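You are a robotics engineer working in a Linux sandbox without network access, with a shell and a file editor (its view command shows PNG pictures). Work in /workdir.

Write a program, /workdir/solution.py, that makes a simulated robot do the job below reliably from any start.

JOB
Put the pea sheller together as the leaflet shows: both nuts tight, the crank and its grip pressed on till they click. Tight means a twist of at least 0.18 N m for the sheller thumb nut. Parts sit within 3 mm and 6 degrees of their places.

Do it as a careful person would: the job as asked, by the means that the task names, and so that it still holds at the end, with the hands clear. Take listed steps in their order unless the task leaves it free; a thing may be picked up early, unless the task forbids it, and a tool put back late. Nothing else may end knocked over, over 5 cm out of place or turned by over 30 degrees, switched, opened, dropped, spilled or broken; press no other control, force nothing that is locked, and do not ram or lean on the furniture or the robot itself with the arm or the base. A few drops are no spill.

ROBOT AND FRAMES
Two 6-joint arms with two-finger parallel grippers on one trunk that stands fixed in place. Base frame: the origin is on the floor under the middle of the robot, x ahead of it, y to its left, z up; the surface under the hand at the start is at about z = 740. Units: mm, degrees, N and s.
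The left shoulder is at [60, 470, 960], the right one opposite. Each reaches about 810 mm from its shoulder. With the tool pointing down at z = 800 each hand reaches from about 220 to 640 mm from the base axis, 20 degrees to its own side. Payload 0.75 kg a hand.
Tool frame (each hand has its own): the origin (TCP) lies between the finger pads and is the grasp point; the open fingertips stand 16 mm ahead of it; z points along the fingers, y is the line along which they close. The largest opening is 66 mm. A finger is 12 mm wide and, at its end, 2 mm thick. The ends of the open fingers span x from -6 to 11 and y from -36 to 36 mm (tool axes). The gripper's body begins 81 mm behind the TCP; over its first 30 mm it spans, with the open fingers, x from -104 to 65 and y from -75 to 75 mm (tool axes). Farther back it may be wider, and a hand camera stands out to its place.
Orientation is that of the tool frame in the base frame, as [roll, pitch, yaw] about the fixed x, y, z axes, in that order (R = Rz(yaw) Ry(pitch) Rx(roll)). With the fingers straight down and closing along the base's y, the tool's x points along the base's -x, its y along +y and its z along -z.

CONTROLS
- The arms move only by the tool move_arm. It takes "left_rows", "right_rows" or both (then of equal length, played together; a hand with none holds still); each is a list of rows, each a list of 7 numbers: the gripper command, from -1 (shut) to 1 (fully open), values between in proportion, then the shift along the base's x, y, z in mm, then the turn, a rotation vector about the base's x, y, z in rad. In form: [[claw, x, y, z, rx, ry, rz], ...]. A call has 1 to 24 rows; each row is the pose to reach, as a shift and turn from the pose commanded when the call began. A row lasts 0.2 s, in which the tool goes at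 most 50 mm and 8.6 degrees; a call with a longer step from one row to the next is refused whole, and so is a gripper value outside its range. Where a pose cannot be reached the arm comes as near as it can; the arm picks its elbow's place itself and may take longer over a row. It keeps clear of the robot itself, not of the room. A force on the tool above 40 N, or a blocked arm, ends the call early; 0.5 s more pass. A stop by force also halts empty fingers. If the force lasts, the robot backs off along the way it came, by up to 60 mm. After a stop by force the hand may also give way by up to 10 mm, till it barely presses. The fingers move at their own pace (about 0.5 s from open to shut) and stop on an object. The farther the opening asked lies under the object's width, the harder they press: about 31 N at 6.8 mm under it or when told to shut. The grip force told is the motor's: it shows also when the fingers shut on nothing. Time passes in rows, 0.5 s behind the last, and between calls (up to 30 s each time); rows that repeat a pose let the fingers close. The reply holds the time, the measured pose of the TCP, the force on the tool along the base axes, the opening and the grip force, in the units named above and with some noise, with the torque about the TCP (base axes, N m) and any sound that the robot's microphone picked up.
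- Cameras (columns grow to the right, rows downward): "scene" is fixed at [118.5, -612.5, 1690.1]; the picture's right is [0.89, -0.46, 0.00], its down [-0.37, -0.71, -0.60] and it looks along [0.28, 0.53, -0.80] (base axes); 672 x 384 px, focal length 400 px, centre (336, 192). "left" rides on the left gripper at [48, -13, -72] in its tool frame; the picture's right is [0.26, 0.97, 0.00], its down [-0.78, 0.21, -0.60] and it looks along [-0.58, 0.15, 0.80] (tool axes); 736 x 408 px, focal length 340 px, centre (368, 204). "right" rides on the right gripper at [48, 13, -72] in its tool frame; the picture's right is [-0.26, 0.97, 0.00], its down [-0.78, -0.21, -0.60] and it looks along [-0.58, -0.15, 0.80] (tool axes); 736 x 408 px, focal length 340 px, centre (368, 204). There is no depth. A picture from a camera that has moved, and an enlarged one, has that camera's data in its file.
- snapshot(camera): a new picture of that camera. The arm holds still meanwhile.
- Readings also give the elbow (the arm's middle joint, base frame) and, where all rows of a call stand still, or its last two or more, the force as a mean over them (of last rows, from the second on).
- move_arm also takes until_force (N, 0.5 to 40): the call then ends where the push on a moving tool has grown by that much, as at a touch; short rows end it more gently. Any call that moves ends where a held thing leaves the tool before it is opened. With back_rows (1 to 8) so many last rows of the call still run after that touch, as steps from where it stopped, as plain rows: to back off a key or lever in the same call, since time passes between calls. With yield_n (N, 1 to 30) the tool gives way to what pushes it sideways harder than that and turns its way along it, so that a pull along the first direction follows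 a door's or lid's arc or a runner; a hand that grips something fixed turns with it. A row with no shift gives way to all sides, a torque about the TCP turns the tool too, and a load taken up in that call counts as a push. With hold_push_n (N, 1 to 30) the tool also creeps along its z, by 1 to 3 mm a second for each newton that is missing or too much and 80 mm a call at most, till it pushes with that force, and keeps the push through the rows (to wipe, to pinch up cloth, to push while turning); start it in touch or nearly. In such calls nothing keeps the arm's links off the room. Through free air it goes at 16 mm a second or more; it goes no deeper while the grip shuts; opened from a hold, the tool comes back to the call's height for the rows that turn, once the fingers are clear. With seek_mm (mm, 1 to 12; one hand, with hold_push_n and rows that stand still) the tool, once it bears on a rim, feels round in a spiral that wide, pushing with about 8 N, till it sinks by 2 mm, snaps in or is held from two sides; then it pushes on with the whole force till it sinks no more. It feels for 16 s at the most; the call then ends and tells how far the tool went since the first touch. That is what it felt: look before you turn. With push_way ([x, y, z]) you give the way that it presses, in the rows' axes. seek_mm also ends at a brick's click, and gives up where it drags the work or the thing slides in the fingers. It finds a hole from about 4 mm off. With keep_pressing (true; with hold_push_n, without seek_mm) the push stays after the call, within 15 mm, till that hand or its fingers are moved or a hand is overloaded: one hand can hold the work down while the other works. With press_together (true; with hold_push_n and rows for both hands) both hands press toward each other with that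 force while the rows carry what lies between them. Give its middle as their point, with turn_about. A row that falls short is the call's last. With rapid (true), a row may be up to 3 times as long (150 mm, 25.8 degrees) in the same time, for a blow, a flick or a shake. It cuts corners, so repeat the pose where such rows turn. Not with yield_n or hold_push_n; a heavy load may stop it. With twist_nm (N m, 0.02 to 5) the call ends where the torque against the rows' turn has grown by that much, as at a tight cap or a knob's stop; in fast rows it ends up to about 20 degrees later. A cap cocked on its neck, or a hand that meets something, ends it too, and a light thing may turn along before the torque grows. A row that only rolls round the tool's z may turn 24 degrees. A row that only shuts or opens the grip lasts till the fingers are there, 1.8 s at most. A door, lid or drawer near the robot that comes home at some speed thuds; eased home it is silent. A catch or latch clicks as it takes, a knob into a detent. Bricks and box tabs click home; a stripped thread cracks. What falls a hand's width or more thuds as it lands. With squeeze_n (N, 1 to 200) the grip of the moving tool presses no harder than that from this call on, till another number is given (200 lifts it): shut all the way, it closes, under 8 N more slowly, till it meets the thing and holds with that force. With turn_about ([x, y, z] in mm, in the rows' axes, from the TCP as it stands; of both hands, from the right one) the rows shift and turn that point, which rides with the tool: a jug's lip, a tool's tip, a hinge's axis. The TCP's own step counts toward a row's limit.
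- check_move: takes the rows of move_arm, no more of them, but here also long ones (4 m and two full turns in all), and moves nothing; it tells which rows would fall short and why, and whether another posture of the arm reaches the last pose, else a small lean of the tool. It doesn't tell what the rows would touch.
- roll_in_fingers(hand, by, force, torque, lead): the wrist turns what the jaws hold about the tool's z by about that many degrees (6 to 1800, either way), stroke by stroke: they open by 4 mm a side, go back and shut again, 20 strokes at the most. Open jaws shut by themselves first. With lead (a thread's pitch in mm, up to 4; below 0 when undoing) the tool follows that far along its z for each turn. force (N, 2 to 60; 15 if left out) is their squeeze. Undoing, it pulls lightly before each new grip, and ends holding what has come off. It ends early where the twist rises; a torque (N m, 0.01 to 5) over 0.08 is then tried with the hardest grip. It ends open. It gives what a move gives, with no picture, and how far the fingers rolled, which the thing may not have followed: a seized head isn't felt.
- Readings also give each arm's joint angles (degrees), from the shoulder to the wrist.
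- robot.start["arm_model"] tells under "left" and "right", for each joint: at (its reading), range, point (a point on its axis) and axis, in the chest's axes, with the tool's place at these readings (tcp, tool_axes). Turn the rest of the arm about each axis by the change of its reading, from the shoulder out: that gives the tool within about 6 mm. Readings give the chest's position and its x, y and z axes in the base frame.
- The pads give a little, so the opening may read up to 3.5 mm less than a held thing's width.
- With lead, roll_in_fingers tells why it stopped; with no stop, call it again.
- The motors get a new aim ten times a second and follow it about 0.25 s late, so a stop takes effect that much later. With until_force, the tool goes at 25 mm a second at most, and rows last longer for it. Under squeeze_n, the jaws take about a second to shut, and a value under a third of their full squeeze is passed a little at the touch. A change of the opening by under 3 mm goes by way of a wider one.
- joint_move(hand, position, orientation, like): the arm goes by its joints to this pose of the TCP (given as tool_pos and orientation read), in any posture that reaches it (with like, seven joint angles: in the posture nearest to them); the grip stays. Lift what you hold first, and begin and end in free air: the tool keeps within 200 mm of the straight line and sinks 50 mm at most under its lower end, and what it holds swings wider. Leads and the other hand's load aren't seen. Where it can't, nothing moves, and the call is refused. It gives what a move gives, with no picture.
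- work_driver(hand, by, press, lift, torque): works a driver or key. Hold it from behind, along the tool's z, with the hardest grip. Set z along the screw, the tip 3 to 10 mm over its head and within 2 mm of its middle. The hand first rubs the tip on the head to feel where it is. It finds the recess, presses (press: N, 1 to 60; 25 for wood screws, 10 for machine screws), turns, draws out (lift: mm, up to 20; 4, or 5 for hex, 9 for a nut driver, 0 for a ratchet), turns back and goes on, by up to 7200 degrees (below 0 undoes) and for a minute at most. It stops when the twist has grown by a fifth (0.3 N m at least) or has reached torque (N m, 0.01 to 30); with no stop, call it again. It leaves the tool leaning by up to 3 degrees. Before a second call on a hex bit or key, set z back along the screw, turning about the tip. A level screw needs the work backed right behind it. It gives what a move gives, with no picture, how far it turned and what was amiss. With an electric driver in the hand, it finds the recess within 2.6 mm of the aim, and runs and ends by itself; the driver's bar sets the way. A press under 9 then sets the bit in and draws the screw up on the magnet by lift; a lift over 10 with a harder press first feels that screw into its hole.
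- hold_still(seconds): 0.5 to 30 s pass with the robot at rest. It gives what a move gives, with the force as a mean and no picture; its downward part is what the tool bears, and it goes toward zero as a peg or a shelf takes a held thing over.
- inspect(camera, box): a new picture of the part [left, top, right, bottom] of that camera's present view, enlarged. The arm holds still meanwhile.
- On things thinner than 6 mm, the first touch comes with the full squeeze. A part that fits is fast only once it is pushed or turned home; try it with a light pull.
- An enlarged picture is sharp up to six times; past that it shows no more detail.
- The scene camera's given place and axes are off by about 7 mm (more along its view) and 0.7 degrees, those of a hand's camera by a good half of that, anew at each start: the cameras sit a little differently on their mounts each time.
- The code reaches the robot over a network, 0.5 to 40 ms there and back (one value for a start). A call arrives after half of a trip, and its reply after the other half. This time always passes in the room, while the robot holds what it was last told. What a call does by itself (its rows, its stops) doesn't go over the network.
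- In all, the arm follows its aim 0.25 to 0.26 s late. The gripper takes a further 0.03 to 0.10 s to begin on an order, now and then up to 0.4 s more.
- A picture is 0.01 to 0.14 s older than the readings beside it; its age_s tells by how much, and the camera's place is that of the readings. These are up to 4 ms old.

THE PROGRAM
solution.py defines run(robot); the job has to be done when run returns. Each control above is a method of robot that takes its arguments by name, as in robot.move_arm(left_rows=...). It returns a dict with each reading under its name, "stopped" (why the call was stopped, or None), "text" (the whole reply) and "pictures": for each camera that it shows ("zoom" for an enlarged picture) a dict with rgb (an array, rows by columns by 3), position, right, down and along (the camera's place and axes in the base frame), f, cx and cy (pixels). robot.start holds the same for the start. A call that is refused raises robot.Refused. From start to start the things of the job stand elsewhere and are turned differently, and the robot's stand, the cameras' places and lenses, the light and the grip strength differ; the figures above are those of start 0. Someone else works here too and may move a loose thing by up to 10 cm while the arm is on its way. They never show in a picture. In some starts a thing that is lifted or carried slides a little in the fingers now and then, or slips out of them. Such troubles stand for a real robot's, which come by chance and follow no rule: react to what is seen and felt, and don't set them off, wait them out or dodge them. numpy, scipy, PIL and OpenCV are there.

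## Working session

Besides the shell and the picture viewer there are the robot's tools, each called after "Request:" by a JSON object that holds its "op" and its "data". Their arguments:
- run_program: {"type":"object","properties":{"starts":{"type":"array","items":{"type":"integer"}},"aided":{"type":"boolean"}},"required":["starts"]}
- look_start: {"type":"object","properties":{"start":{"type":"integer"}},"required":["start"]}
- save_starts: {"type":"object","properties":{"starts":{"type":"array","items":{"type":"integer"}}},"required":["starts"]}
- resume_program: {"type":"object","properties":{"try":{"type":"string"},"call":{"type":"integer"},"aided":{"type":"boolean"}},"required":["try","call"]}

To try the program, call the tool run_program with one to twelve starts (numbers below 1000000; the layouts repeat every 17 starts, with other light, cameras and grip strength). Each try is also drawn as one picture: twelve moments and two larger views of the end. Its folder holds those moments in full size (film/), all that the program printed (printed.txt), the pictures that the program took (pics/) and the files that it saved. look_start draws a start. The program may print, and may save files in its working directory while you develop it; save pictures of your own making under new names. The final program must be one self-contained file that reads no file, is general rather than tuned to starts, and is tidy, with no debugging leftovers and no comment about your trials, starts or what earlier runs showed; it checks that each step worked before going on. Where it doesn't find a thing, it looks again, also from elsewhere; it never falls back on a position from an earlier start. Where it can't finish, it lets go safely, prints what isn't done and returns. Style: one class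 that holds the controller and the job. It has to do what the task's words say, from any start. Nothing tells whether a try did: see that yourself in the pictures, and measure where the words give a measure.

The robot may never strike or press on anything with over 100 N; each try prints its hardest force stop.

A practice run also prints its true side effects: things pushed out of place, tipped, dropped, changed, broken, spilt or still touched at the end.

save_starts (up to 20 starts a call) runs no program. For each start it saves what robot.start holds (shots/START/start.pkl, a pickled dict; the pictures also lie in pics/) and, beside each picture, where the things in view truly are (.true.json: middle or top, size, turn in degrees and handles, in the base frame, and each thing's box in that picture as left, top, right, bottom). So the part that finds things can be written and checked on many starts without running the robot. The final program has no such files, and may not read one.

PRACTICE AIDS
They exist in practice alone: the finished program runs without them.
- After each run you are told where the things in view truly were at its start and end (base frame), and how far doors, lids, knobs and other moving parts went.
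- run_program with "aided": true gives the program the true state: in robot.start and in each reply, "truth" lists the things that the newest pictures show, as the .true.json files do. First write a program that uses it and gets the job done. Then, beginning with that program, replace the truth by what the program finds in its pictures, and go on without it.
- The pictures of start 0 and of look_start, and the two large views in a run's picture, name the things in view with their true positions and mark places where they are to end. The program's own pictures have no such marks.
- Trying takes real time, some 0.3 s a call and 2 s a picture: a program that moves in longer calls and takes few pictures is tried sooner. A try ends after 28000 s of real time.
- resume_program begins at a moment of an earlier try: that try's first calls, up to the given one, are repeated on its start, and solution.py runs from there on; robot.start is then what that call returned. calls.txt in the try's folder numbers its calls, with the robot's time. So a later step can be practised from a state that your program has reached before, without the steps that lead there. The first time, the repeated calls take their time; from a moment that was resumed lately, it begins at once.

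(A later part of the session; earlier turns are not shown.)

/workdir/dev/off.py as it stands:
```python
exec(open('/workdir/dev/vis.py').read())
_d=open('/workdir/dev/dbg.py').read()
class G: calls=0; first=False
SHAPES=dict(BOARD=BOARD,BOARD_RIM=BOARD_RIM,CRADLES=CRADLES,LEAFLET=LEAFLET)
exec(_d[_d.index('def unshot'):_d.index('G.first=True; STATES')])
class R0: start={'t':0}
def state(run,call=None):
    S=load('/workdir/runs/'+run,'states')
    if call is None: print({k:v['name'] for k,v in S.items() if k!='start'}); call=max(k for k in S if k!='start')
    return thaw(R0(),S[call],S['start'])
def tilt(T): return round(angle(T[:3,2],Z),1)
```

```bash
cd /workdir && cmp solution.py bak/final_1200.py && echo same && wc -l src/*.py solution.py && cat dev/t_99b.py
```

```text
same
   245 src/a_geom.py
   269 src/b_shapes.py
   265 src/c_view.py
   171 src/d_kin.py
   224 src/e_arm.py
   151 src/f_plan.py
   318 src/g_find.py
   140 src/h_grasp.py
   323 src/i_handle.py
   321 src/j_job.py
  2430 solution.py
  4857 total
exec(open('/workdir/dev/off.py').read())
def pic(f):
    p=json.load(open(f[:-4]+'.json')); p['rgb']=np.array(Image.open(f).convert('RGB')); return p
d='/workdir/runs/036_start99/pics/'
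R=FakeRobot(99); j=PeaSheller(R); DEG=np.array([57.3]*3+[1]*3)
_fit=View.fit; LAST=[None]
def fit(self,*a,**k): LAST[0]=_fit(self,*a,**k); return LAST[0]
View.fit=fit
ims=[]
for arm in j.arms:
    m=arm.mount; R.start['pictures'][arm.name]['rgb']=pic(d+'000_%s.png'%arm.name)['rgb']
    v=j.view(arm,R.start['pictures'][arm.name]); j.calibrate_mount(arm,v); print(arm.name,'mount',offset(m,arm.mount)*DEG)
    v=j.view(arm,R.start['pictures'][arm.name]); ims.append(draw(v,v.fingers,sc=0.5))
n={}
for k,f in enumerate(sorted(glob.glob(d+'0*t.png'))[2:]):
    h=f.split('_')[-1][:-4]; p=pic(f); arm=j.arms[h=='right']
    arm.told_joints=arm.inverse(shifted(shifted(arm.told_camera(p),-arm.told_bias)@inv(arm.told_mount),arm.shoulder-arm.told_shoulder))
    v=j.view(arm,p); j0=j.frame
    seen=j.spot_frame(v)
    if k==0:
        j.frame=pose((*seen[:2,3],j.table),turn(Z,heading(seen[:3,0]))); j.doubt_frame(5,30); b=j.frame; r=j.sight_frame(arm,v,(),seen)
    else:
        b=j.frame; r=j.sight_frame(arm,v,guess=seen if not n.get(h) else None); n[h]=n.get(h,0)+(r is not None)
    print(f[-14:],r is not None,'%.2f'%LAST[0].score,'spot-belief',offset(b,seen)*DEG,'fit-belief',offset(b,LAST[0].pose)*DEG,'offs',arm.offsets)
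    ims.append(draw(v,[(FRAME.shape,LAST[0].pose)],sc=0.5,txt=f[-14:]+' %.2f'%LAST[0].score))
sheet(ims,4)
```

```bash
cd /workdir && cat src/e_arm.py
```

```text
# ---------------------------------------------------------------- the controller and the job

STANDOFF, HARD = 40.0, 7.0
SNUG, TIGHT, STROKE, NUT_OPENING = 0.16, 0.25, 310.0, 40.0
Plan = collections.namedtuple("Plan", "arm grasp tool spot")


class Setback(Exception):
    """A step did not go as planned."""


class PeaSheller:
    """Moves the arms, keeps track of the things on the table, and does the job."""

    def __init__(self, robot):
        self.robot = robot
        self.arms = [Arm(name, robot.start) for name in ("left", "right")]
        self.frame = None
        self.things, self.haunts, self.mishaps = [], [], []
        self.top = np.array([(240, -650), (790, 750)])
        self.furniture = {"stand": (Shape(box((-300, 190), (-600, 600), (600, 850)), 100), pose()),
                          "wall": (Shape(box((-300, 1100), (0, 300), (600, 1600)), 100), pose((0, 570, 0))),
                          "unknown": (Shape(box((175, 1100), (-800, 800), (700, 800))
                                            + box((660, 1100), (-400, 600), (800, 1080)), 100), pose())}
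        each_arm = np.r_[1, 0.5, 0.8, 2, 2, 3, np.radians([0.4, 0.4, 0.4]), 3, 3, 5, 2, 2, 1.5]
        self.doubt = np.diag(np.r_[each_arm, each_arm, 0.001, 0.001, 0, 0, 0, 1] ** 2)
        self.steps = leaflet_steps()
        self.reply, self.snapped = robot.start, False

    # ------------------------------------------------------------ moving

    def call(self, control, **arguments):
        try:
            self.reply = getattr(self.robot, control)(**arguments)
        except self.robot.Refused as refusal:
            raise Setback("a move was refused: %s" % refusal)
        self.snapped |= "snap" in str(self.reply.get("heard"))
        for arm in self.arms:
            arm.read(self.reply)
        return self.reply

    def follow(self, arm, path, pace=1.0, free=True, **options):
        """Runs along joint positions; free tells that the hand is in free air all the way."""
        path, first = np.atleast_2d(path), arm.joints
        aims, ways = arm.aims(path)
        self.play({arm: aims}, pace, **options)
        if free and not arm.pressed:
            moved = arm.joints - first
            arm.learn_sag(np.where(np.abs(path - first).max(0) > 2, ways, np.sign(moved) * (np.abs(moved) > JERKINESS)))

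    def play(self, paths, pace=1.0, **options):
        """Sends paths of joint aims, one for each arm named, as rows of even length."""
        paths = {arm: np.vstack([arm.aim, aims]) for arm, aims in paths.items()}
        efforts = []
        for arm, aims in paths.items():
            if np.isnan(aims).any():
                raise Setback("the way leads out of the arm's reach")
            tools = arm.forward(aims)
            cosines = (np.einsum("nij,nij->n", tools[1:, :3, :3], tools[:-1, :3, :3]) - 1) / 2
            efforts += [np.linalg.norm(np.diff(tools[:, :3, 3], axis=0), axis=1) / 45,
                        np.degrees(np.arccos(np.clip(cosines, -1, 1))) / 7.8, np.abs(np.diff(aims, axis=0)).max(1) / 9]
        done = np.r_[0, np.cumsum(np.max(efforts, axis=0) / pace + 1e-9)]
        marks = np.linspace(0, done[-1], 1 + int(np.ceil(done[-1])))[1:]
        for chunk in np.array_split(marks, int(np.ceil(len(marks) / 24))):
            rows = {}
            for arm, aims in paths.items():
                steps = np.array([np.interp(chunk, done, column) for column in aims.T]).T
                origin, arm.aim = arm.forward(arm.aim), steps[-1]
                rows[arm.name + "_rows"] = [[arm.claw, *(tool[:3, 3] - origin[:3, 3]), *rotvec(tool[:3, :3] @ origin[:3, :3].T)]
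                                            for tool in arm.forward(steps)]
            if self.call("move_arm", **rows, **options)["stopped"] or "out of reach" in self.reply["text"]:
                for arm in paths:
                    arm.halted((8, 8, 15))
                raise Setback("the arm was stopped: %s" % (self.reply["stopped"] or "out of reach"))

    def relax(self, *arms, lean=0.0):
        """Takes all push off the hands, so that they stay put; with lean they would sooner sink than rise."""
        self.play({arm: arm.told_joints + arm.lead(arm.told_joints, lean * np.eye(6)[1]) for arm in arms}, 0.3)

    @staticmethod
    def between(start, end, step=8.0):
        """Poses on the straight way from one pose to another."""
        shift, twist = end[:3, 3] - start[:3, 3], rotvec(end[:3, :3] @ start[:3, :3].T)
        count = 1 + int(max(np.linalg.norm(shift) / step, np.degrees(np.linalg.norm(twist)) / 2.5))
        return [pose(start[:3, 3] + s * shift, rot(s * twist) @ start[:3, :3]) for s in np.linspace(0, 1, count + 1)[1:]]

    @staticmethod
    def sweep(*corners):
        """Joint positions on the way through the given ones."""
        return np.vstack([np.linspace(a, b, 2 + int(np.abs(b - a).max() / 2))[1:] for a, b in zip(corners, corners[1:])])

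    def straight(self, arm, tool, pace=1.0, free=True, **options):
        tools = self.between(arm.tool, tool)
        path = arm.trace(tools, arm.joints)
        if len(path) < max(len(tools) - 1, 1):
            raise Setback("the arm can't follow a straight way")
        self.follow(arm, path, pace, free, **options)

    def roll(self, arm, degrees, step=23.0, sink=0.0, **options):
        """Turns the hand about its own axis while it sinks along it; tells whether something stopped it."""
        command = arm.forward(arm.aim)
        motion = np.r_[sink * command[:3, 2], np.radians(degrees) * command[:3, 2]]
        rows = [[arm.claw, *(share * motion)] for share in np.linspace(0, 1, 1 + int(np.ceil(abs(degrees) / step)))[1:]]
        stopped = self.call("move_arm", **{arm.name + "_rows": rows}, **options)["stopped"]
        arm.aim = arm.inverse(command @ pose((0, 0, sink), turn(Z, degrees)))
        if stopped:
            arm.halted(4)
        return bool(stopped)

    def fingers(self, arm, width, **options):
        claw = float(np.clip(2 * width / OPENING - 1, -1, 1))
        if claw != arm.claw:
            arm.claw = claw
            self.call("move_arm", **{arm.name + "_rows": [[claw, 0, 0, 0, 0, 0, 0]]}, **options)

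    # ------------------------------------------------------------ looking

    def look(self, arm, point=None, field=None):
        """A picture from a hand; with point and field, enlarged to show that many mm round the point."""
        if point is None:
            picture = self.robot.snapshot(camera=arm.name)["pictures"][arm.name]
        else:
            whole = View(self.robot.start["pictures"][arm.name], arm.tool @ arm.mount)
            half = whole.size / 2 * np.clip(field * whole.scale(point) / whole.size[1], 1 / 6, 1)
            middle = np.clip(whole.project(point), half, whole.size - half)
            corners = [int(round(v)) for v in (*(middle - half), *(middle + half))]
            picture = self.robot.inspect(camera=arm.name, box=corners)["pictures"]["zoom"]
        return self.view(arm, picture)

    def view(self, arm, picture):
        arm.match(shifted(arm.told_camera(picture), -arm.told_bias) @ inv(arm.told_mount))
        view = View(picture, arm.tool @ arm.mount, arm.wood)
        view.fingers = [(finger_shape(round(arm.width, 1)), arm.tool)]
        return view

    def learn(self, sensitivity, noise, belief, fit):
        """Kalman update of joint offsets, camera mounts and the frame's pose from one fit."""
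        expected = sensitivity @ self.doubt @ sensitivity.T + noise
        gain = self.doubt @ sensitivity.T @ np.linalg.inv(expected)
        change = gain @ offset(belief, fit.pose)
        self.doubt -= gain @ (expected - np.linalg.inv(fit.information + np.linalg.inv(expected))) @ gain.T
        self.doubt = (self.doubt + self.doubt.T) / 2
        for arm in self.arms:
            joints, mount, shoulder = np.split(change[arm.errors], (6, 12))
            arm.offsets, arm.mount, arm.shoulder = arm.offsets + joints, nudge(arm.mount, mount), arm.shoulder + shoulder
        if self.frame is not None:
            self.frame = nudge(self.frame, change[30:])

    def calibrate_mount(self, arm, view):
        """Finds where the camera really sits on the hand, from the fingers in its picture."""
        shape, tool = view.fingers[0]
        sensitivity = np.zeros((6, 36))
        sensitivity[:, arm.errors][:, 6:12] = -adjoint(arm.mount)
        noise = spread(0.2, 0.25)
        covariance = sensitivity @ self.doubt @ sensitivity.T + noise
        guesses = [view.slide(shape, shifted(tool, depth * view.camera[:3, 2]), 10, fingers=False)[0]
                   for depth in range(-15, 16, 3)]
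        fits = [view.fit(shape, guess, covariance, prior=tool, reach=3, rounds=12, fingers=False) for guess in guesses]
        best = max(fits, key=lambda fit: fit.score)
        if best.score > 0.3:
            self.learn(sensitivity, noise, tool, best)

    def sight_frame(self, arm, view, others=(), guess=None, least=0.3):
        """Fits the frame in a picture and learns from it; gives its pose as seen, or None if it isn't there."""
        from_camera = -adjoint(inv(self.frame) @ view.camera)
        sensitivity = np.zeros((6, 36))
        sensitivity[:, arm.errors] = from_camera @ np.c_[adjoint(inv(arm.mount)) @ arm.jacobian(arm.joints), np.eye(6),
                                                         np.r_[np.zeros((3, 3)), view.camera[:3, :3].T]]
        sensitivity[:, 30:] = np.eye(6)
        noise = from_camera @ spread(0.1, 0.3) @ from_camera.T
        covariance = sensitivity @ self.doubt @ sensitivity.T + noise
        reach = 3 * np.sqrt(np.trace(covariance[3:, 3:])) if guess is None else 0
        if guess is None:
            guess = self.frame if reach < 3 else view.slide(FRAME.shape, self.frame, reach, others)[0]
        fit = view.fit(FRAME.shape, guess, covariance, others, self.frame, *((2.5, 9) if reach < 8 else (9, 18)))
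        if fit.score < max(least, 0.4 * (len(others) <= 3)):
            return None
        self.learn(sensitivity, noise, self.frame, fit)
        return arm.tool @ arm.mount @ inv(view.camera) @ fit.pose

    def check_frame(self, arm):
        """The frame's pose as a hand's camera sees it from where it is."""
        view, others = self.look(arm), self.bodies([FRAME])
        others += [] if arm.load is None else [(arm.load.shape, arm.tool @ arm.hold)]
        if view.visible(FRAME.shape, self.frame, others)[3] < 80:
            return self.frame
        for degrees, mm in ((0.2, 0.5), (2, 5)):
            self.doubt_frame(degrees, mm)
            if (seen := self.sight_frame(arm, view, others)) is not None:
                return seen
        raise Setback("the frame isn't where it was")

    def doubt_frame(self, degrees, mm):
        """The frame may have slid on the table."""
        self.doubt[32:35, 32:35] += np.diag([np.radians(degrees), mm, mm]) ** 2

    def viewpoint(self, arm, point, direction, distance, roll, pixel=(368, 130)):
        """The tool pose from which the camera sees a point along a direction, at that pixel."""
        ray = unit(np.r_[(np.array(pixel) - (368, 204)) / 340, 1])
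        level = turn(Z, roll) @ np.diag([-1., 1, -1]) @ arm.mount[:3, :3]
        return pose(point - unit(direction) * distance, swing(level @ ray, direction) @ level) @ inv(arm.mount)

    def settle(self, arm, tool, spot=(0, 0, 10), way=Z, across=0.6, along=1.5, degrees=1.0, tries=6):
        """Corrects in free air till a spot of the hand is where that tool pose puts it.

        Each try moves only those joints that gain more than their jerks are likely to cost."""
        lengthwise = np.outer(way, way)
        weights = np.zeros((6, 6))
        weights[:3, :3] = np.degrees(1) / degrees * np.eye(3)
        weights[3:, 3:] = (lengthwise / along + (np.eye(3) - lengthwise) / across) @ tool[:3, :3]
        weights = weights @ adjoint(pose(-np.asarray(spot, float)))
        for attempt in range(tries + 1):
            gap = weights @ offset(arm.tool, tool)
            miss = max(np.linalg.norm(gap[:3]), np.linalg.norm(gap[3:]))
            if miss < 1 + 0.05 * attempt or attempt == tries or attempt > 0 and arm.pressed:
                return miss < 2.6
            effect, best = weights @ arm.jacobian(arm.joints), (np.inf, None)
            for chosen in list(itertools.product((0, 1), repeat=6))[1:]:
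                some = effect * chosen
                step = np.linalg.solve(some.T @ some + 0.05 * np.eye(6), some.T @ gap)
                cost = np.sum((some @ step - gap) ** 2) + 0.5 * np.sum((some * JERKINESS) ** 2)
                best = min(best, (cost, step), key=lambda pair: pair[0])
            self.follow(arm, arm.joints + best[1], 0.3)
```

```bash
cd /workdir && cat src/g_find.py
```

```text
    # ------------------------------------------------------------ telling how a part lies

    def ground(self, points, inset=0.0):
        """The height of the table, or of a board on it, under points."""
        boards = [place for name, (_, place) in self.furniture.items() if name.endswith("board")]
        return self.table + 9 * sum((np.abs(points - place[:3, 3])[..., :2] + inset < (160, 135)).all(-1) for place in boards)

    def guesses(self, kind, view, point, evidence, reach, leaning):
        """The poses near a point whose outlines suit the evidence best, lying flat or leaning."""
        small = kind.shape.radius < 45
        ups = kind.leanings(55 if small else 16, 18 if small else 15) if leaning and not kind.vague else kind.ups
        places = [pose(point - r @ kind.shape.centre, r) for r in kind.attitudes(ups, 15 if small else 10)]
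        result = []
        for score, place in view.match(kind.shape, places, evidence, reach) if places else ():
            centre = apply(place, kind.shape.centre)
            height = centre[2] - apply(place, kind.shape.corners)[:, 2].min()
            result.append((score, shifted(place, view.on_level(view.project(centre), self.table + 5 + height) - centre)))
        return result

    def judge(self, kind, view, place, evidence, others, reach=None):
        """Fits a pose to one picture; a pose that lacks its main paint or sinks into the ground counts for less."""
        loose = spread(8, 5 + 0.05 * kind.shape.radius)
        if kind.vague:
            upward = unit(place[2, :3] * (Z if abs(place[2, 2]) > 0.7 else X + Y))
            place = place @ pose(kind.shape.centre, swing(upward, place[2, :3])) @ pose(-kind.shape.centre)
            loose[:3, :3] *= np.outer(upward, upward) + 0.005 * np.eye(3)
        fit = view.fit(kind.shape, place, loose, others, reach=reach or 1.5 + 0.06 * kind.shape.radius, rounds=12)
        outline = max(view.match(kind.shape, [fit.pose], evidence, 0, 40)[0][0], 0)
        inside = (view.outline([(kind.shape, fit.pose)]) > 0) & (evidence > 0)
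        outline *= view.painted(kind.paints[:1])[inside].sum() > 0.25 * inside.sum()
        corners = apply(fit.pose, kind.shape.corners)
        tolerance = 2 + (0.01 + kind.shape.size_doubt) * (view.eye[2] - self.table)
        outline /= 1 + max((self.ground(corners, 8) - corners[:, 2]).max() / tolerance - 1, 0) ** 2
        depth = np.r_[0, 0, 0, 0.02 * apply(inv(fit.pose), view.eye)]
        covariance = np.linalg.inv(np.linalg.inv(loose) + fit.information) + spread(0.3, 0.2) + np.outer(depth, depth)
        return Thing(kind, fit.pose, covariance, view, np.sqrt(fit.score * outline), fit.support * outline ** 2)

    def recognise(self, kinds, view, point, others=(), reach=None):
        """Ways in which a part of those kinds could lie near a point, the likeliest first."""
        evidence = {kind: view.evidence(kind.paints, others, point[2] - 5) for kind in kinds}
        found = []
        for leaning in (False, True)[:2 - all(kind.vague for kind in kinds)]:
            guesses = {kind: self.guesses(kind, view, point, evidence[kind], reach or 0.6 * kind.shape.radius, leaning)
                       for kind in kinds}
            least = max([0.4] + [0.82 * guessed[0][0] for guessed in guesses.values() if guessed])
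            found += [self.judge(kind, view, place, evidence[kind], others)
                      for kind in kinds for score, place in guesses[kind][:12] if score > least]
            if not found:
                return []
            best = max(found, key=lambda thing: thing.merit)
            kinds = [best.kind]
            if best.kind.shape.radius > 45 and best.merit > 0.7:
                break
        return sorted((thing for thing in found if thing.kind is best.kind), key=lambda thing: -thing.support)

    def examine(self, thing, view):
        """Looks for a part where it should lie, and weighs what is found against its last picture."""
        kind, others = thing.kind, self.bodies([thing])
        others += [body for body in self.screens(thing)[len(others):] if not view.unhidden(thing.corners, [body], False).all()]
        earlier, level = thing.view, thing.centre[2] - 5
        evidence = view.evidence(kind.paints, others, level)
        start = view.match(kind.shape, [thing.pose], evidence, 10, 40)[0][1]
        found = [self.judge(kind, view, start, evidence, others), *self.recognise([kind], view, thing.centre, others)[:4]]
        found = [new for new in found if new.merit > 0.44]
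        if earlier is not None and found:
            evidence = earlier.evidence(kind.paints, others, level)
            for new in found:
                rays = unit([new.centre - view.eye, earlier.eye - thing.centre]).T
                along = np.linalg.solve(rays.T @ rays + 0.01 * np.eye(2), rays.T @ (thing.centre - new.centre))[0]
                old = self.judge(kind, earlier, shifted(new.pose, np.clip(along, -15, 15) * rays[:, 0]), evidence, others)
                if old.merit > 0.5 and np.linalg.norm(old.centre - new.centre) < 20:
                    new.absorb(old.pose, old.covariance + spread(0.5, 1.2))
                    new.support, new.sightings = new.support + old.support, 2
        if found:
            vars(thing).update(vars(max(found, key=lambda new: new.support)))
            self.rest(thing)
        return bool(found)

    def rest(self, thing):
        """Uses the knowledge that a loose part lies on the table or on a board."""
        if "leaflet" not in self.furniture:
            return
        lowest = thing.corners[thing.corners[:, 2].argmin()]
        tilt = min(angle(thing.pose[:3, :3] @ twin[:3, :3] @ up, Z) for twin in thing.kind.twins for up in thing.kind.ups)
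        level = min(self.ground(thing.centre), self.ground(lowest) if tilt > 2.5 else np.inf)
        gap = level - lowest[2] + 2 * (thing.kind in ROLLERS)
        upward = np.r_[0, 0, 0, thing.pose[2, :3]]
        variance = upward @ thing.covariance @ upward + 0.7 ** 2
        if gap ** 2 < 9 * variance:
            gain = thing.covariance @ upward / variance
            thing.pose, thing.covariance = nudge(thing.pose, gain * gap), thing.covariance - variance * np.outer(gain, gain)

    def close_up(self, arm, thing):
        return self.look(arm, thing.centre, 1.6 * thing.shape.radius + 45)

    # ------------------------------------------------------------ surveying the table

    def missing(self):
        kinds = [thing.kind for thing in self.things]
        return [kind for kind in dict.fromkeys(KIT) if kinds.count(kind) < KIT.count(kind)]

    def scan(self, arm, view):
        """Looks closely at each patch of paint that no known thing explains, and at things seen only once."""
        for thing in [thing for thing in self.things if thing.sightings < 2 and thing.seat is None]:
            if (view.shows(thing.corners, self.bodies([thing])).mean() > 0.9 and view.scale(thing.centre) > 0.6
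                    and (thing.view is None or angle(thing.view.eye - thing.centre, view.eye - thing.centre) > 15)
                    and not self.examine(thing, self.close_up(arm, thing))):
                self.things.remove(thing)
        known = len(self.things)
        for paint, point, extent in view.blobs(self.bodies(), self.table + 14):
            kinds = [kind for kind in dict.fromkeys(KIT) if kind.paints[0] == paint and 0.7 < extent / kind.shape.radius < 3.2]
            if (kinds and view.scale(point) > 0.55 and (point[:2] > self.top[0] - 10).all() and (point[:2] < self.top[1]).all()
                    and view.unhidden(point[None] - 12 * unit(point - view.eye) - 14 * Z, self.bodies()[known:])[0]
                    and not any(thing.shape.distance(apply(inv(thing.pose), [point]))[0] < 8 for thing in self.things)):
                found = self.recognise(kinds, self.look(arm, point, 1.3 * extent + 50), point, self.bodies())
                if found and found[0].merit > 0.55:
                    self.things.append(found[0])
                    self.rest(found[0])

    def spot_frame(self, view):
        """The pose of the frame with all that is mounted on it, searched for afresh in one picture; or None."""
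        seats = [thing.seat for thing in self.things if thing.seat is not None]
        shape = Shape(FRAME.shape.pieces + [piece.moved(seat.place) for seat in seats for piece in seat.kind.shape.pieces], 3.0)
        evidence = (view.evidence(FRAME.paints) + view.evidence(FRAME.paints + [seat.kind.paints[0] for seat in seats])) / 2
        blobs = view.blobs((), self.table + 70, amid_wood=False)
        points = [point for paint, point, extent in blobs if paint == "blue" and extent > 100][:2]
        facing, fits = 0, [Fit(None)]
        if self.frame is not None:
            facing, points = heading(self.frame[:3, 0]), points[:1] + [apply(self.frame, shape.centre)]
        rotations = [turn(Z, facing + degrees) for degrees in range(-90, 90, 5)]
        for point, depth in itertools.product(points, (0.9, 0.95, 1, 1.05, 1.1)):
            places = [pose(view.eye + depth * (point - view.eye) - r @ shape.centre, r) for r in rotations]
            for _, place in view.match(shape, places, evidence, 90, 30)[:3]:
                fits.append(view.fit(shape, place, spread(5, 30), reach=12, rounds=21))
        best = max(fits, key=lambda fit: fit.score * min(fit.length, 600))
        return best.pose if best.score > 0.33 else None

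    def find_frame(self, arm):
        """Finds the frame where it was last seen or else afresh, trying several viewpoints."""
        last = [] if self.frame is None else [self.frame[:2, 3]]
        for x, y in last + [(470, 70), (420, 180), (420, -40), (560, 70), (350, 70)]:
            if self.lookout(arm, np.array([x, y, self.table + 30]), 360, 25, -40 * arm.side):
                view, others = self.look(arm), self.bodies([FRAME])
                if last:
                    self.doubt_frame(1, 3)
                    if self.sight_frame(arm, view, others, least=0.43) is not None:
                        return
                seen = self.spot_frame(view)
                if seen is not None:
                    self.frame = pose((*seen[:2, 3], self.table), turn(Z, heading(seen[:3, 0])))
                    self.doubt_frame(5, 30)
                    if self.sight_frame(arm, view, self.bodies([FRAME]), seen) is not None:
                        return
        raise Setback("the frame wasn't found")

    def study_frame(self, arm):
        """Calibrates an arm on the frame from several sides; tells how much better the studs fit than turned about."""
        shape, sightings, agreement = Shape(studs(), 1.0), 0, 0.0
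        for azimuth, slant in ((-40, 30), (-100, 35), (30, 30), (170, 15), (-70, 20), (0, 20), (-140, 25), (-30, 45)):
            if sightings == 4 or not self.lookout(arm, apply(self.frame, (0, 0, 60)), 290, slant, azimuth * arm.side):
                continue
            view = self.look(arm)
            if self.sight_frame(arm, view, guess=self.spot_frame(view) if sightings == 0 else None) is not None:
                sightings += 1
                if sightings > 2:
                    view = self.look(arm, apply(self.frame, (0, 0, 150)), 130)
                    scores = [view.fit(shape, self.frame @ twin, spread(0.3, 1)).score for twin in FRAME.twins]
                    agreement += scores[0] - scores[1]
        if sightings < 3:
            raise Setback("the %s camera didn't see the frame well" % arm.name)
        return agreement

    def sweep_table(self, arm, cells, seen, times, azimuth=None, searching=False):
        """Looks over the cells on an arm's side till each has been seen that often; gives the pictures."""
        near = np.linalg.norm(cells[:, None] - cells, axis=2)
        ours = (cells[:, 1] - 40) * arm.side > 0
        views = []
        while True:
            gain = (near < 140) @ (np.maximum(times - seen, 0) ** 2 * ours) * (seen < times) * ours
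            if gain.max() < (2 if searching else 5) or searching and not self.missing():
                return views
            target = gain.argmax()
            seen[near[target] < 45] += 1
            if self.lookout(arm, cells[target], 370, 20 if azimuth is None else 30, azimuth):
                views.append(self.look(arm))
                self.scan(arm, views[-1])
                if searching:
                    self.weed()
                close = np.linalg.norm(cells - views[-1].eye, axis=1) < 560
                seen += close & views[-1].shows(cells + 15 * Z, [(FRAME.shape, self.frame)], 25)

    def cells(self):
        """Points all over the table, but for those under the frame and the leaflet."""
        xs, ys = (np.arange(low + 15, high, 35) for low, high in self.top.T)
        cells = np.array([(x, y, self.table) for x in xs for y in ys])
        for shape, place in [(FRAME.shape, self.frame), *([self.furniture["leaflet"]] if "leaflet" in self.furniture else [])]:
            cells = cells[shape.distance(apply(inv(place), cells + Z)) > 0]
        return cells

    def mosaic(self, views, xs, ys, height):
        """The colours on a level, put together from several pictures; NaN where none shows them."""
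        points = np.stack([*np.meshgrid(xs, ys, indexing="ij"), np.full((len(xs), len(ys)), height)], -1)
        total = np.zeros(points.shape)
        for view in views:
            free = ~view.covered([(FRAME.shape, self.frame)], 3)
            layers = np.dstack([chroma(view.rgb) - view.wood, np.ones_like(free)]).astype(np.float32) * free[..., None]
            nearness = (300 / np.linalg.norm(points - view.eye, axis=2)) ** 8
            total += cv2.remap(layers, view.project(points).astype(np.float32), None, cv2.INTER_NEAREST) * nearness[..., None]
        return np.where(total[..., 2:] > 1e-5, total[..., :2] / (total[..., 2:] + 1e-12), np.nan)

    @staticmethod
    def lay(values, length, width, yaw=0.0):
        """For each 2 mm cell, how much higher the values are inside than outside the near edge and
        the sides of a rectangle whose near edge is centred there."""
        half = int(max(length, width / 2) / 2) + 25
        grid = 2.0 * np.stack(np.mgrid[-half:half + 1, -half:half + 1], -1) @ turn(Z, yaw)[:2, :2]
        depth = np.minimum(grid[..., 0], width / 2 - np.abs(grid[..., 1]))
        template = np.clip(depth, -1, 1) * (np.abs(depth) < 16) * (grid[..., 0] < length)
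        known = np.isfinite(values).astype(np.float32)
        inside, outside = (np.maximum(sign * template, 0).astype(np.float32) for sign in (1, -1))
        means = [cv2.filter2D(np.nan_to_num(values).astype(np.float32), -1, band, borderType=cv2.BORDER_CONSTANT)
                 / (cv2.filter2D(known, -1, band, borderType=cv2.BORDER_CONSTANT) + 0.1 * band.sum())
                 for band in (inside, outside)]
        return means[0] - means[1]

    @staticmethod
    def step(places, profile, low, high):
        """Where between low and high a profile rises most."""
        rise = np.convolve(profile, np.repeat([1.0, -1.0], 6), "same")
        return places[np.where((places > low) & (places < high), np.nan_to_num(rise), -9).argmax()] - 1

    def map_furniture(self, views):
        """Finds the two boards, the table's edges and the leaflet; a wall runs along the left edge."""
        xs, ys = np.arange(150, 860, 2.0), np.arange(-850, 950, 2.0)
        u, v = self.mosaic(views, xs, ys, self.table + 9).transpose(2, 0, 1)
        pale = self.lay(np.where((np.abs(u) < 0.13) & (np.abs(v) < 0.13), -u, np.nan), 300, 270)
        sides = [np.where(np.outer((xs > 260) & (xs < 420), np.abs(ys - self.frame[1, 3] - 300 * arm.side) < 160), pale, -1)
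                 for arm in self.arms]
        row = sum(side.max(1) for side in sides).argmax()
        boards = [np.array([xs[row] + 160, ys[side[row].argmax()], self.table]) for side in sides]
        for arm, board in zip(self.arms, boards):
            self.furniture[arm.name + " board"] = (BOARD, pose(board))
            self.furniture[arm.name + " rim"] = (BOARD_RIM, pose(board))
        middle = np.mean(boards, axis=0)
        u, v = self.mosaic(views, xs, ys, self.table).transpose(2, 0, 1)
        redness = np.ma.masked_invalid(np.clip(u, -0.2, 0.1))
        rows = redness[:, np.abs(ys - middle[1]) < 550].mean(1).filled(np.nan)
        columns = redness[np.abs(xs - middle[0]) < 160].mean(0).filled(np.nan)
        near = self.step(xs, rows, middle[0] - 280, middle[0] - 175)
        right = self.step(ys, columns, boards[1][1] - 520, boards[1][1] - 200)
        left = self.step(ys, -columns, boards[0][1] + 200, boards[0][1] + 520)
        self.top = np.array([(near, right), (middle[0] + 300, left)])
        self.furniture["wall"] = (self.furniture["wall"][0], pose((0, left, 0)))
        allowed = np.outer(xs > middle[0] + 120, np.abs(ys - middle[1]) < 250)
        scores = {yaw: self.lay(-np.clip(v, -0.25, 0), 40, 422, yaw) * allowed for yaw in np.arange(-20, 21, 1.0)}
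        yaw = max(scores, key=lambda yaw: scores[yaw].max())
        row, column = np.unravel_index(scores[yaw].argmax(), u.shape)
        self.furniture["leaflet"] = (LEAFLET, pose((xs[row], ys[column], self.table), turn(Z, yaw)))
        self.furniture["unknown"] = (Shape(box((middle[0] + 280, 1100), (-800, 800), (700, 810)), 100), pose())

    def weed(self):
        """Forgets what can't be a part: things off the table or in the leaflet, and the worst of too many."""
        shape, place = self.furniture["leaflet"]
        kept = []
        for thing in sorted(self.things, key=lambda thing: (thing.seat is None, -thing.merit - 0.2 * thing.sightings)):
            if (thing.seat is not None or (thing.centre[:2] > self.top[0]).all() and (thing.centre[:2] < self.top[1]).all()
                    and shape.distance(apply(inv(place), [thing.centre]))[0] > 0
                    and [other.kind for other in kept].count(thing.kind) < KIT.count(thing.kind)):
                kept.append(thing)
        self.things = kept

    def search(self, rounds=4):
        """Looks where parts got lost and then over the table, from a new side each round, till none is missing."""
        haunts, self.haunts = self.haunts, []
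        for azimuth, point in itertools.product((None, 60, -60), haunts):
            arm = self.arms[int(point[1] < 40)]
            if self.missing() or any(thing.sightings < 2 and np.linalg.norm(thing.centre - point) < 150
                                     for thing in self.things if thing.seat is None):
                self.park(self.other(arm))
                if self.lookout(arm, point, 340, 20 if azimuth is None else 30, azimuth):
                    self.scan(arm, self.look(arm))
                    self.weed()
        cells = self.cells()
        for azimuth in (None, 60, -60, 150)[:rounds]:
            seen = np.zeros(len(cells))
            for arm in self.arms:
                if self.missing():
                    self.park(self.other(arm))
                    self.sweep_table(arm, cells, seen, 1, azimuth, searching=True)

    def survey(self):
        """Calibrates both arms and finds the frame, the furniture and the parts."""
        left, right = self.arms
        for arm in self.arms:
            self.calibrate_mount(arm, self.view(arm, self.robot.start["pictures"][arm.name]))
        self.park(right)
        self.find_frame(left)
        agreement = self.study_frame(left)
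        self.park(left)
        if agreement + self.study_frame(right) < 0:
            about = np.eye(36)
            about[30:, 30:] = adjoint(FRAME.twins[1])
            self.frame, self.doubt = self.frame @ FRAME.twins[1], about @ self.doubt @ about.T
        cells = self.cells()
        middling = np.abs(cells[:, 1] - self.frame[1, 3])
        seen = 1.0 * (cells[:, 0] > 650) * (1 + (middling < 150)) + (middling > 520) + (cells[:, 0] < 280)
        views = self.sweep_table(right, cells, seen, 2)
        self.park(right)
        views += self.sweep_table(left, cells, seen, 2)
        self.map_furniture(views)
        self.weed()
        for thing in self.things:
            self.rest(thing)
            if thing.kind in ROLLERS:
                across = turn(Z, heading(thing.pose[:3, 2]) + 90)
                self.furniture[thing.kind.name + " cradles"] = (CRADLES, pose(thing.pose[:3, 3], across))
        self.search()
```

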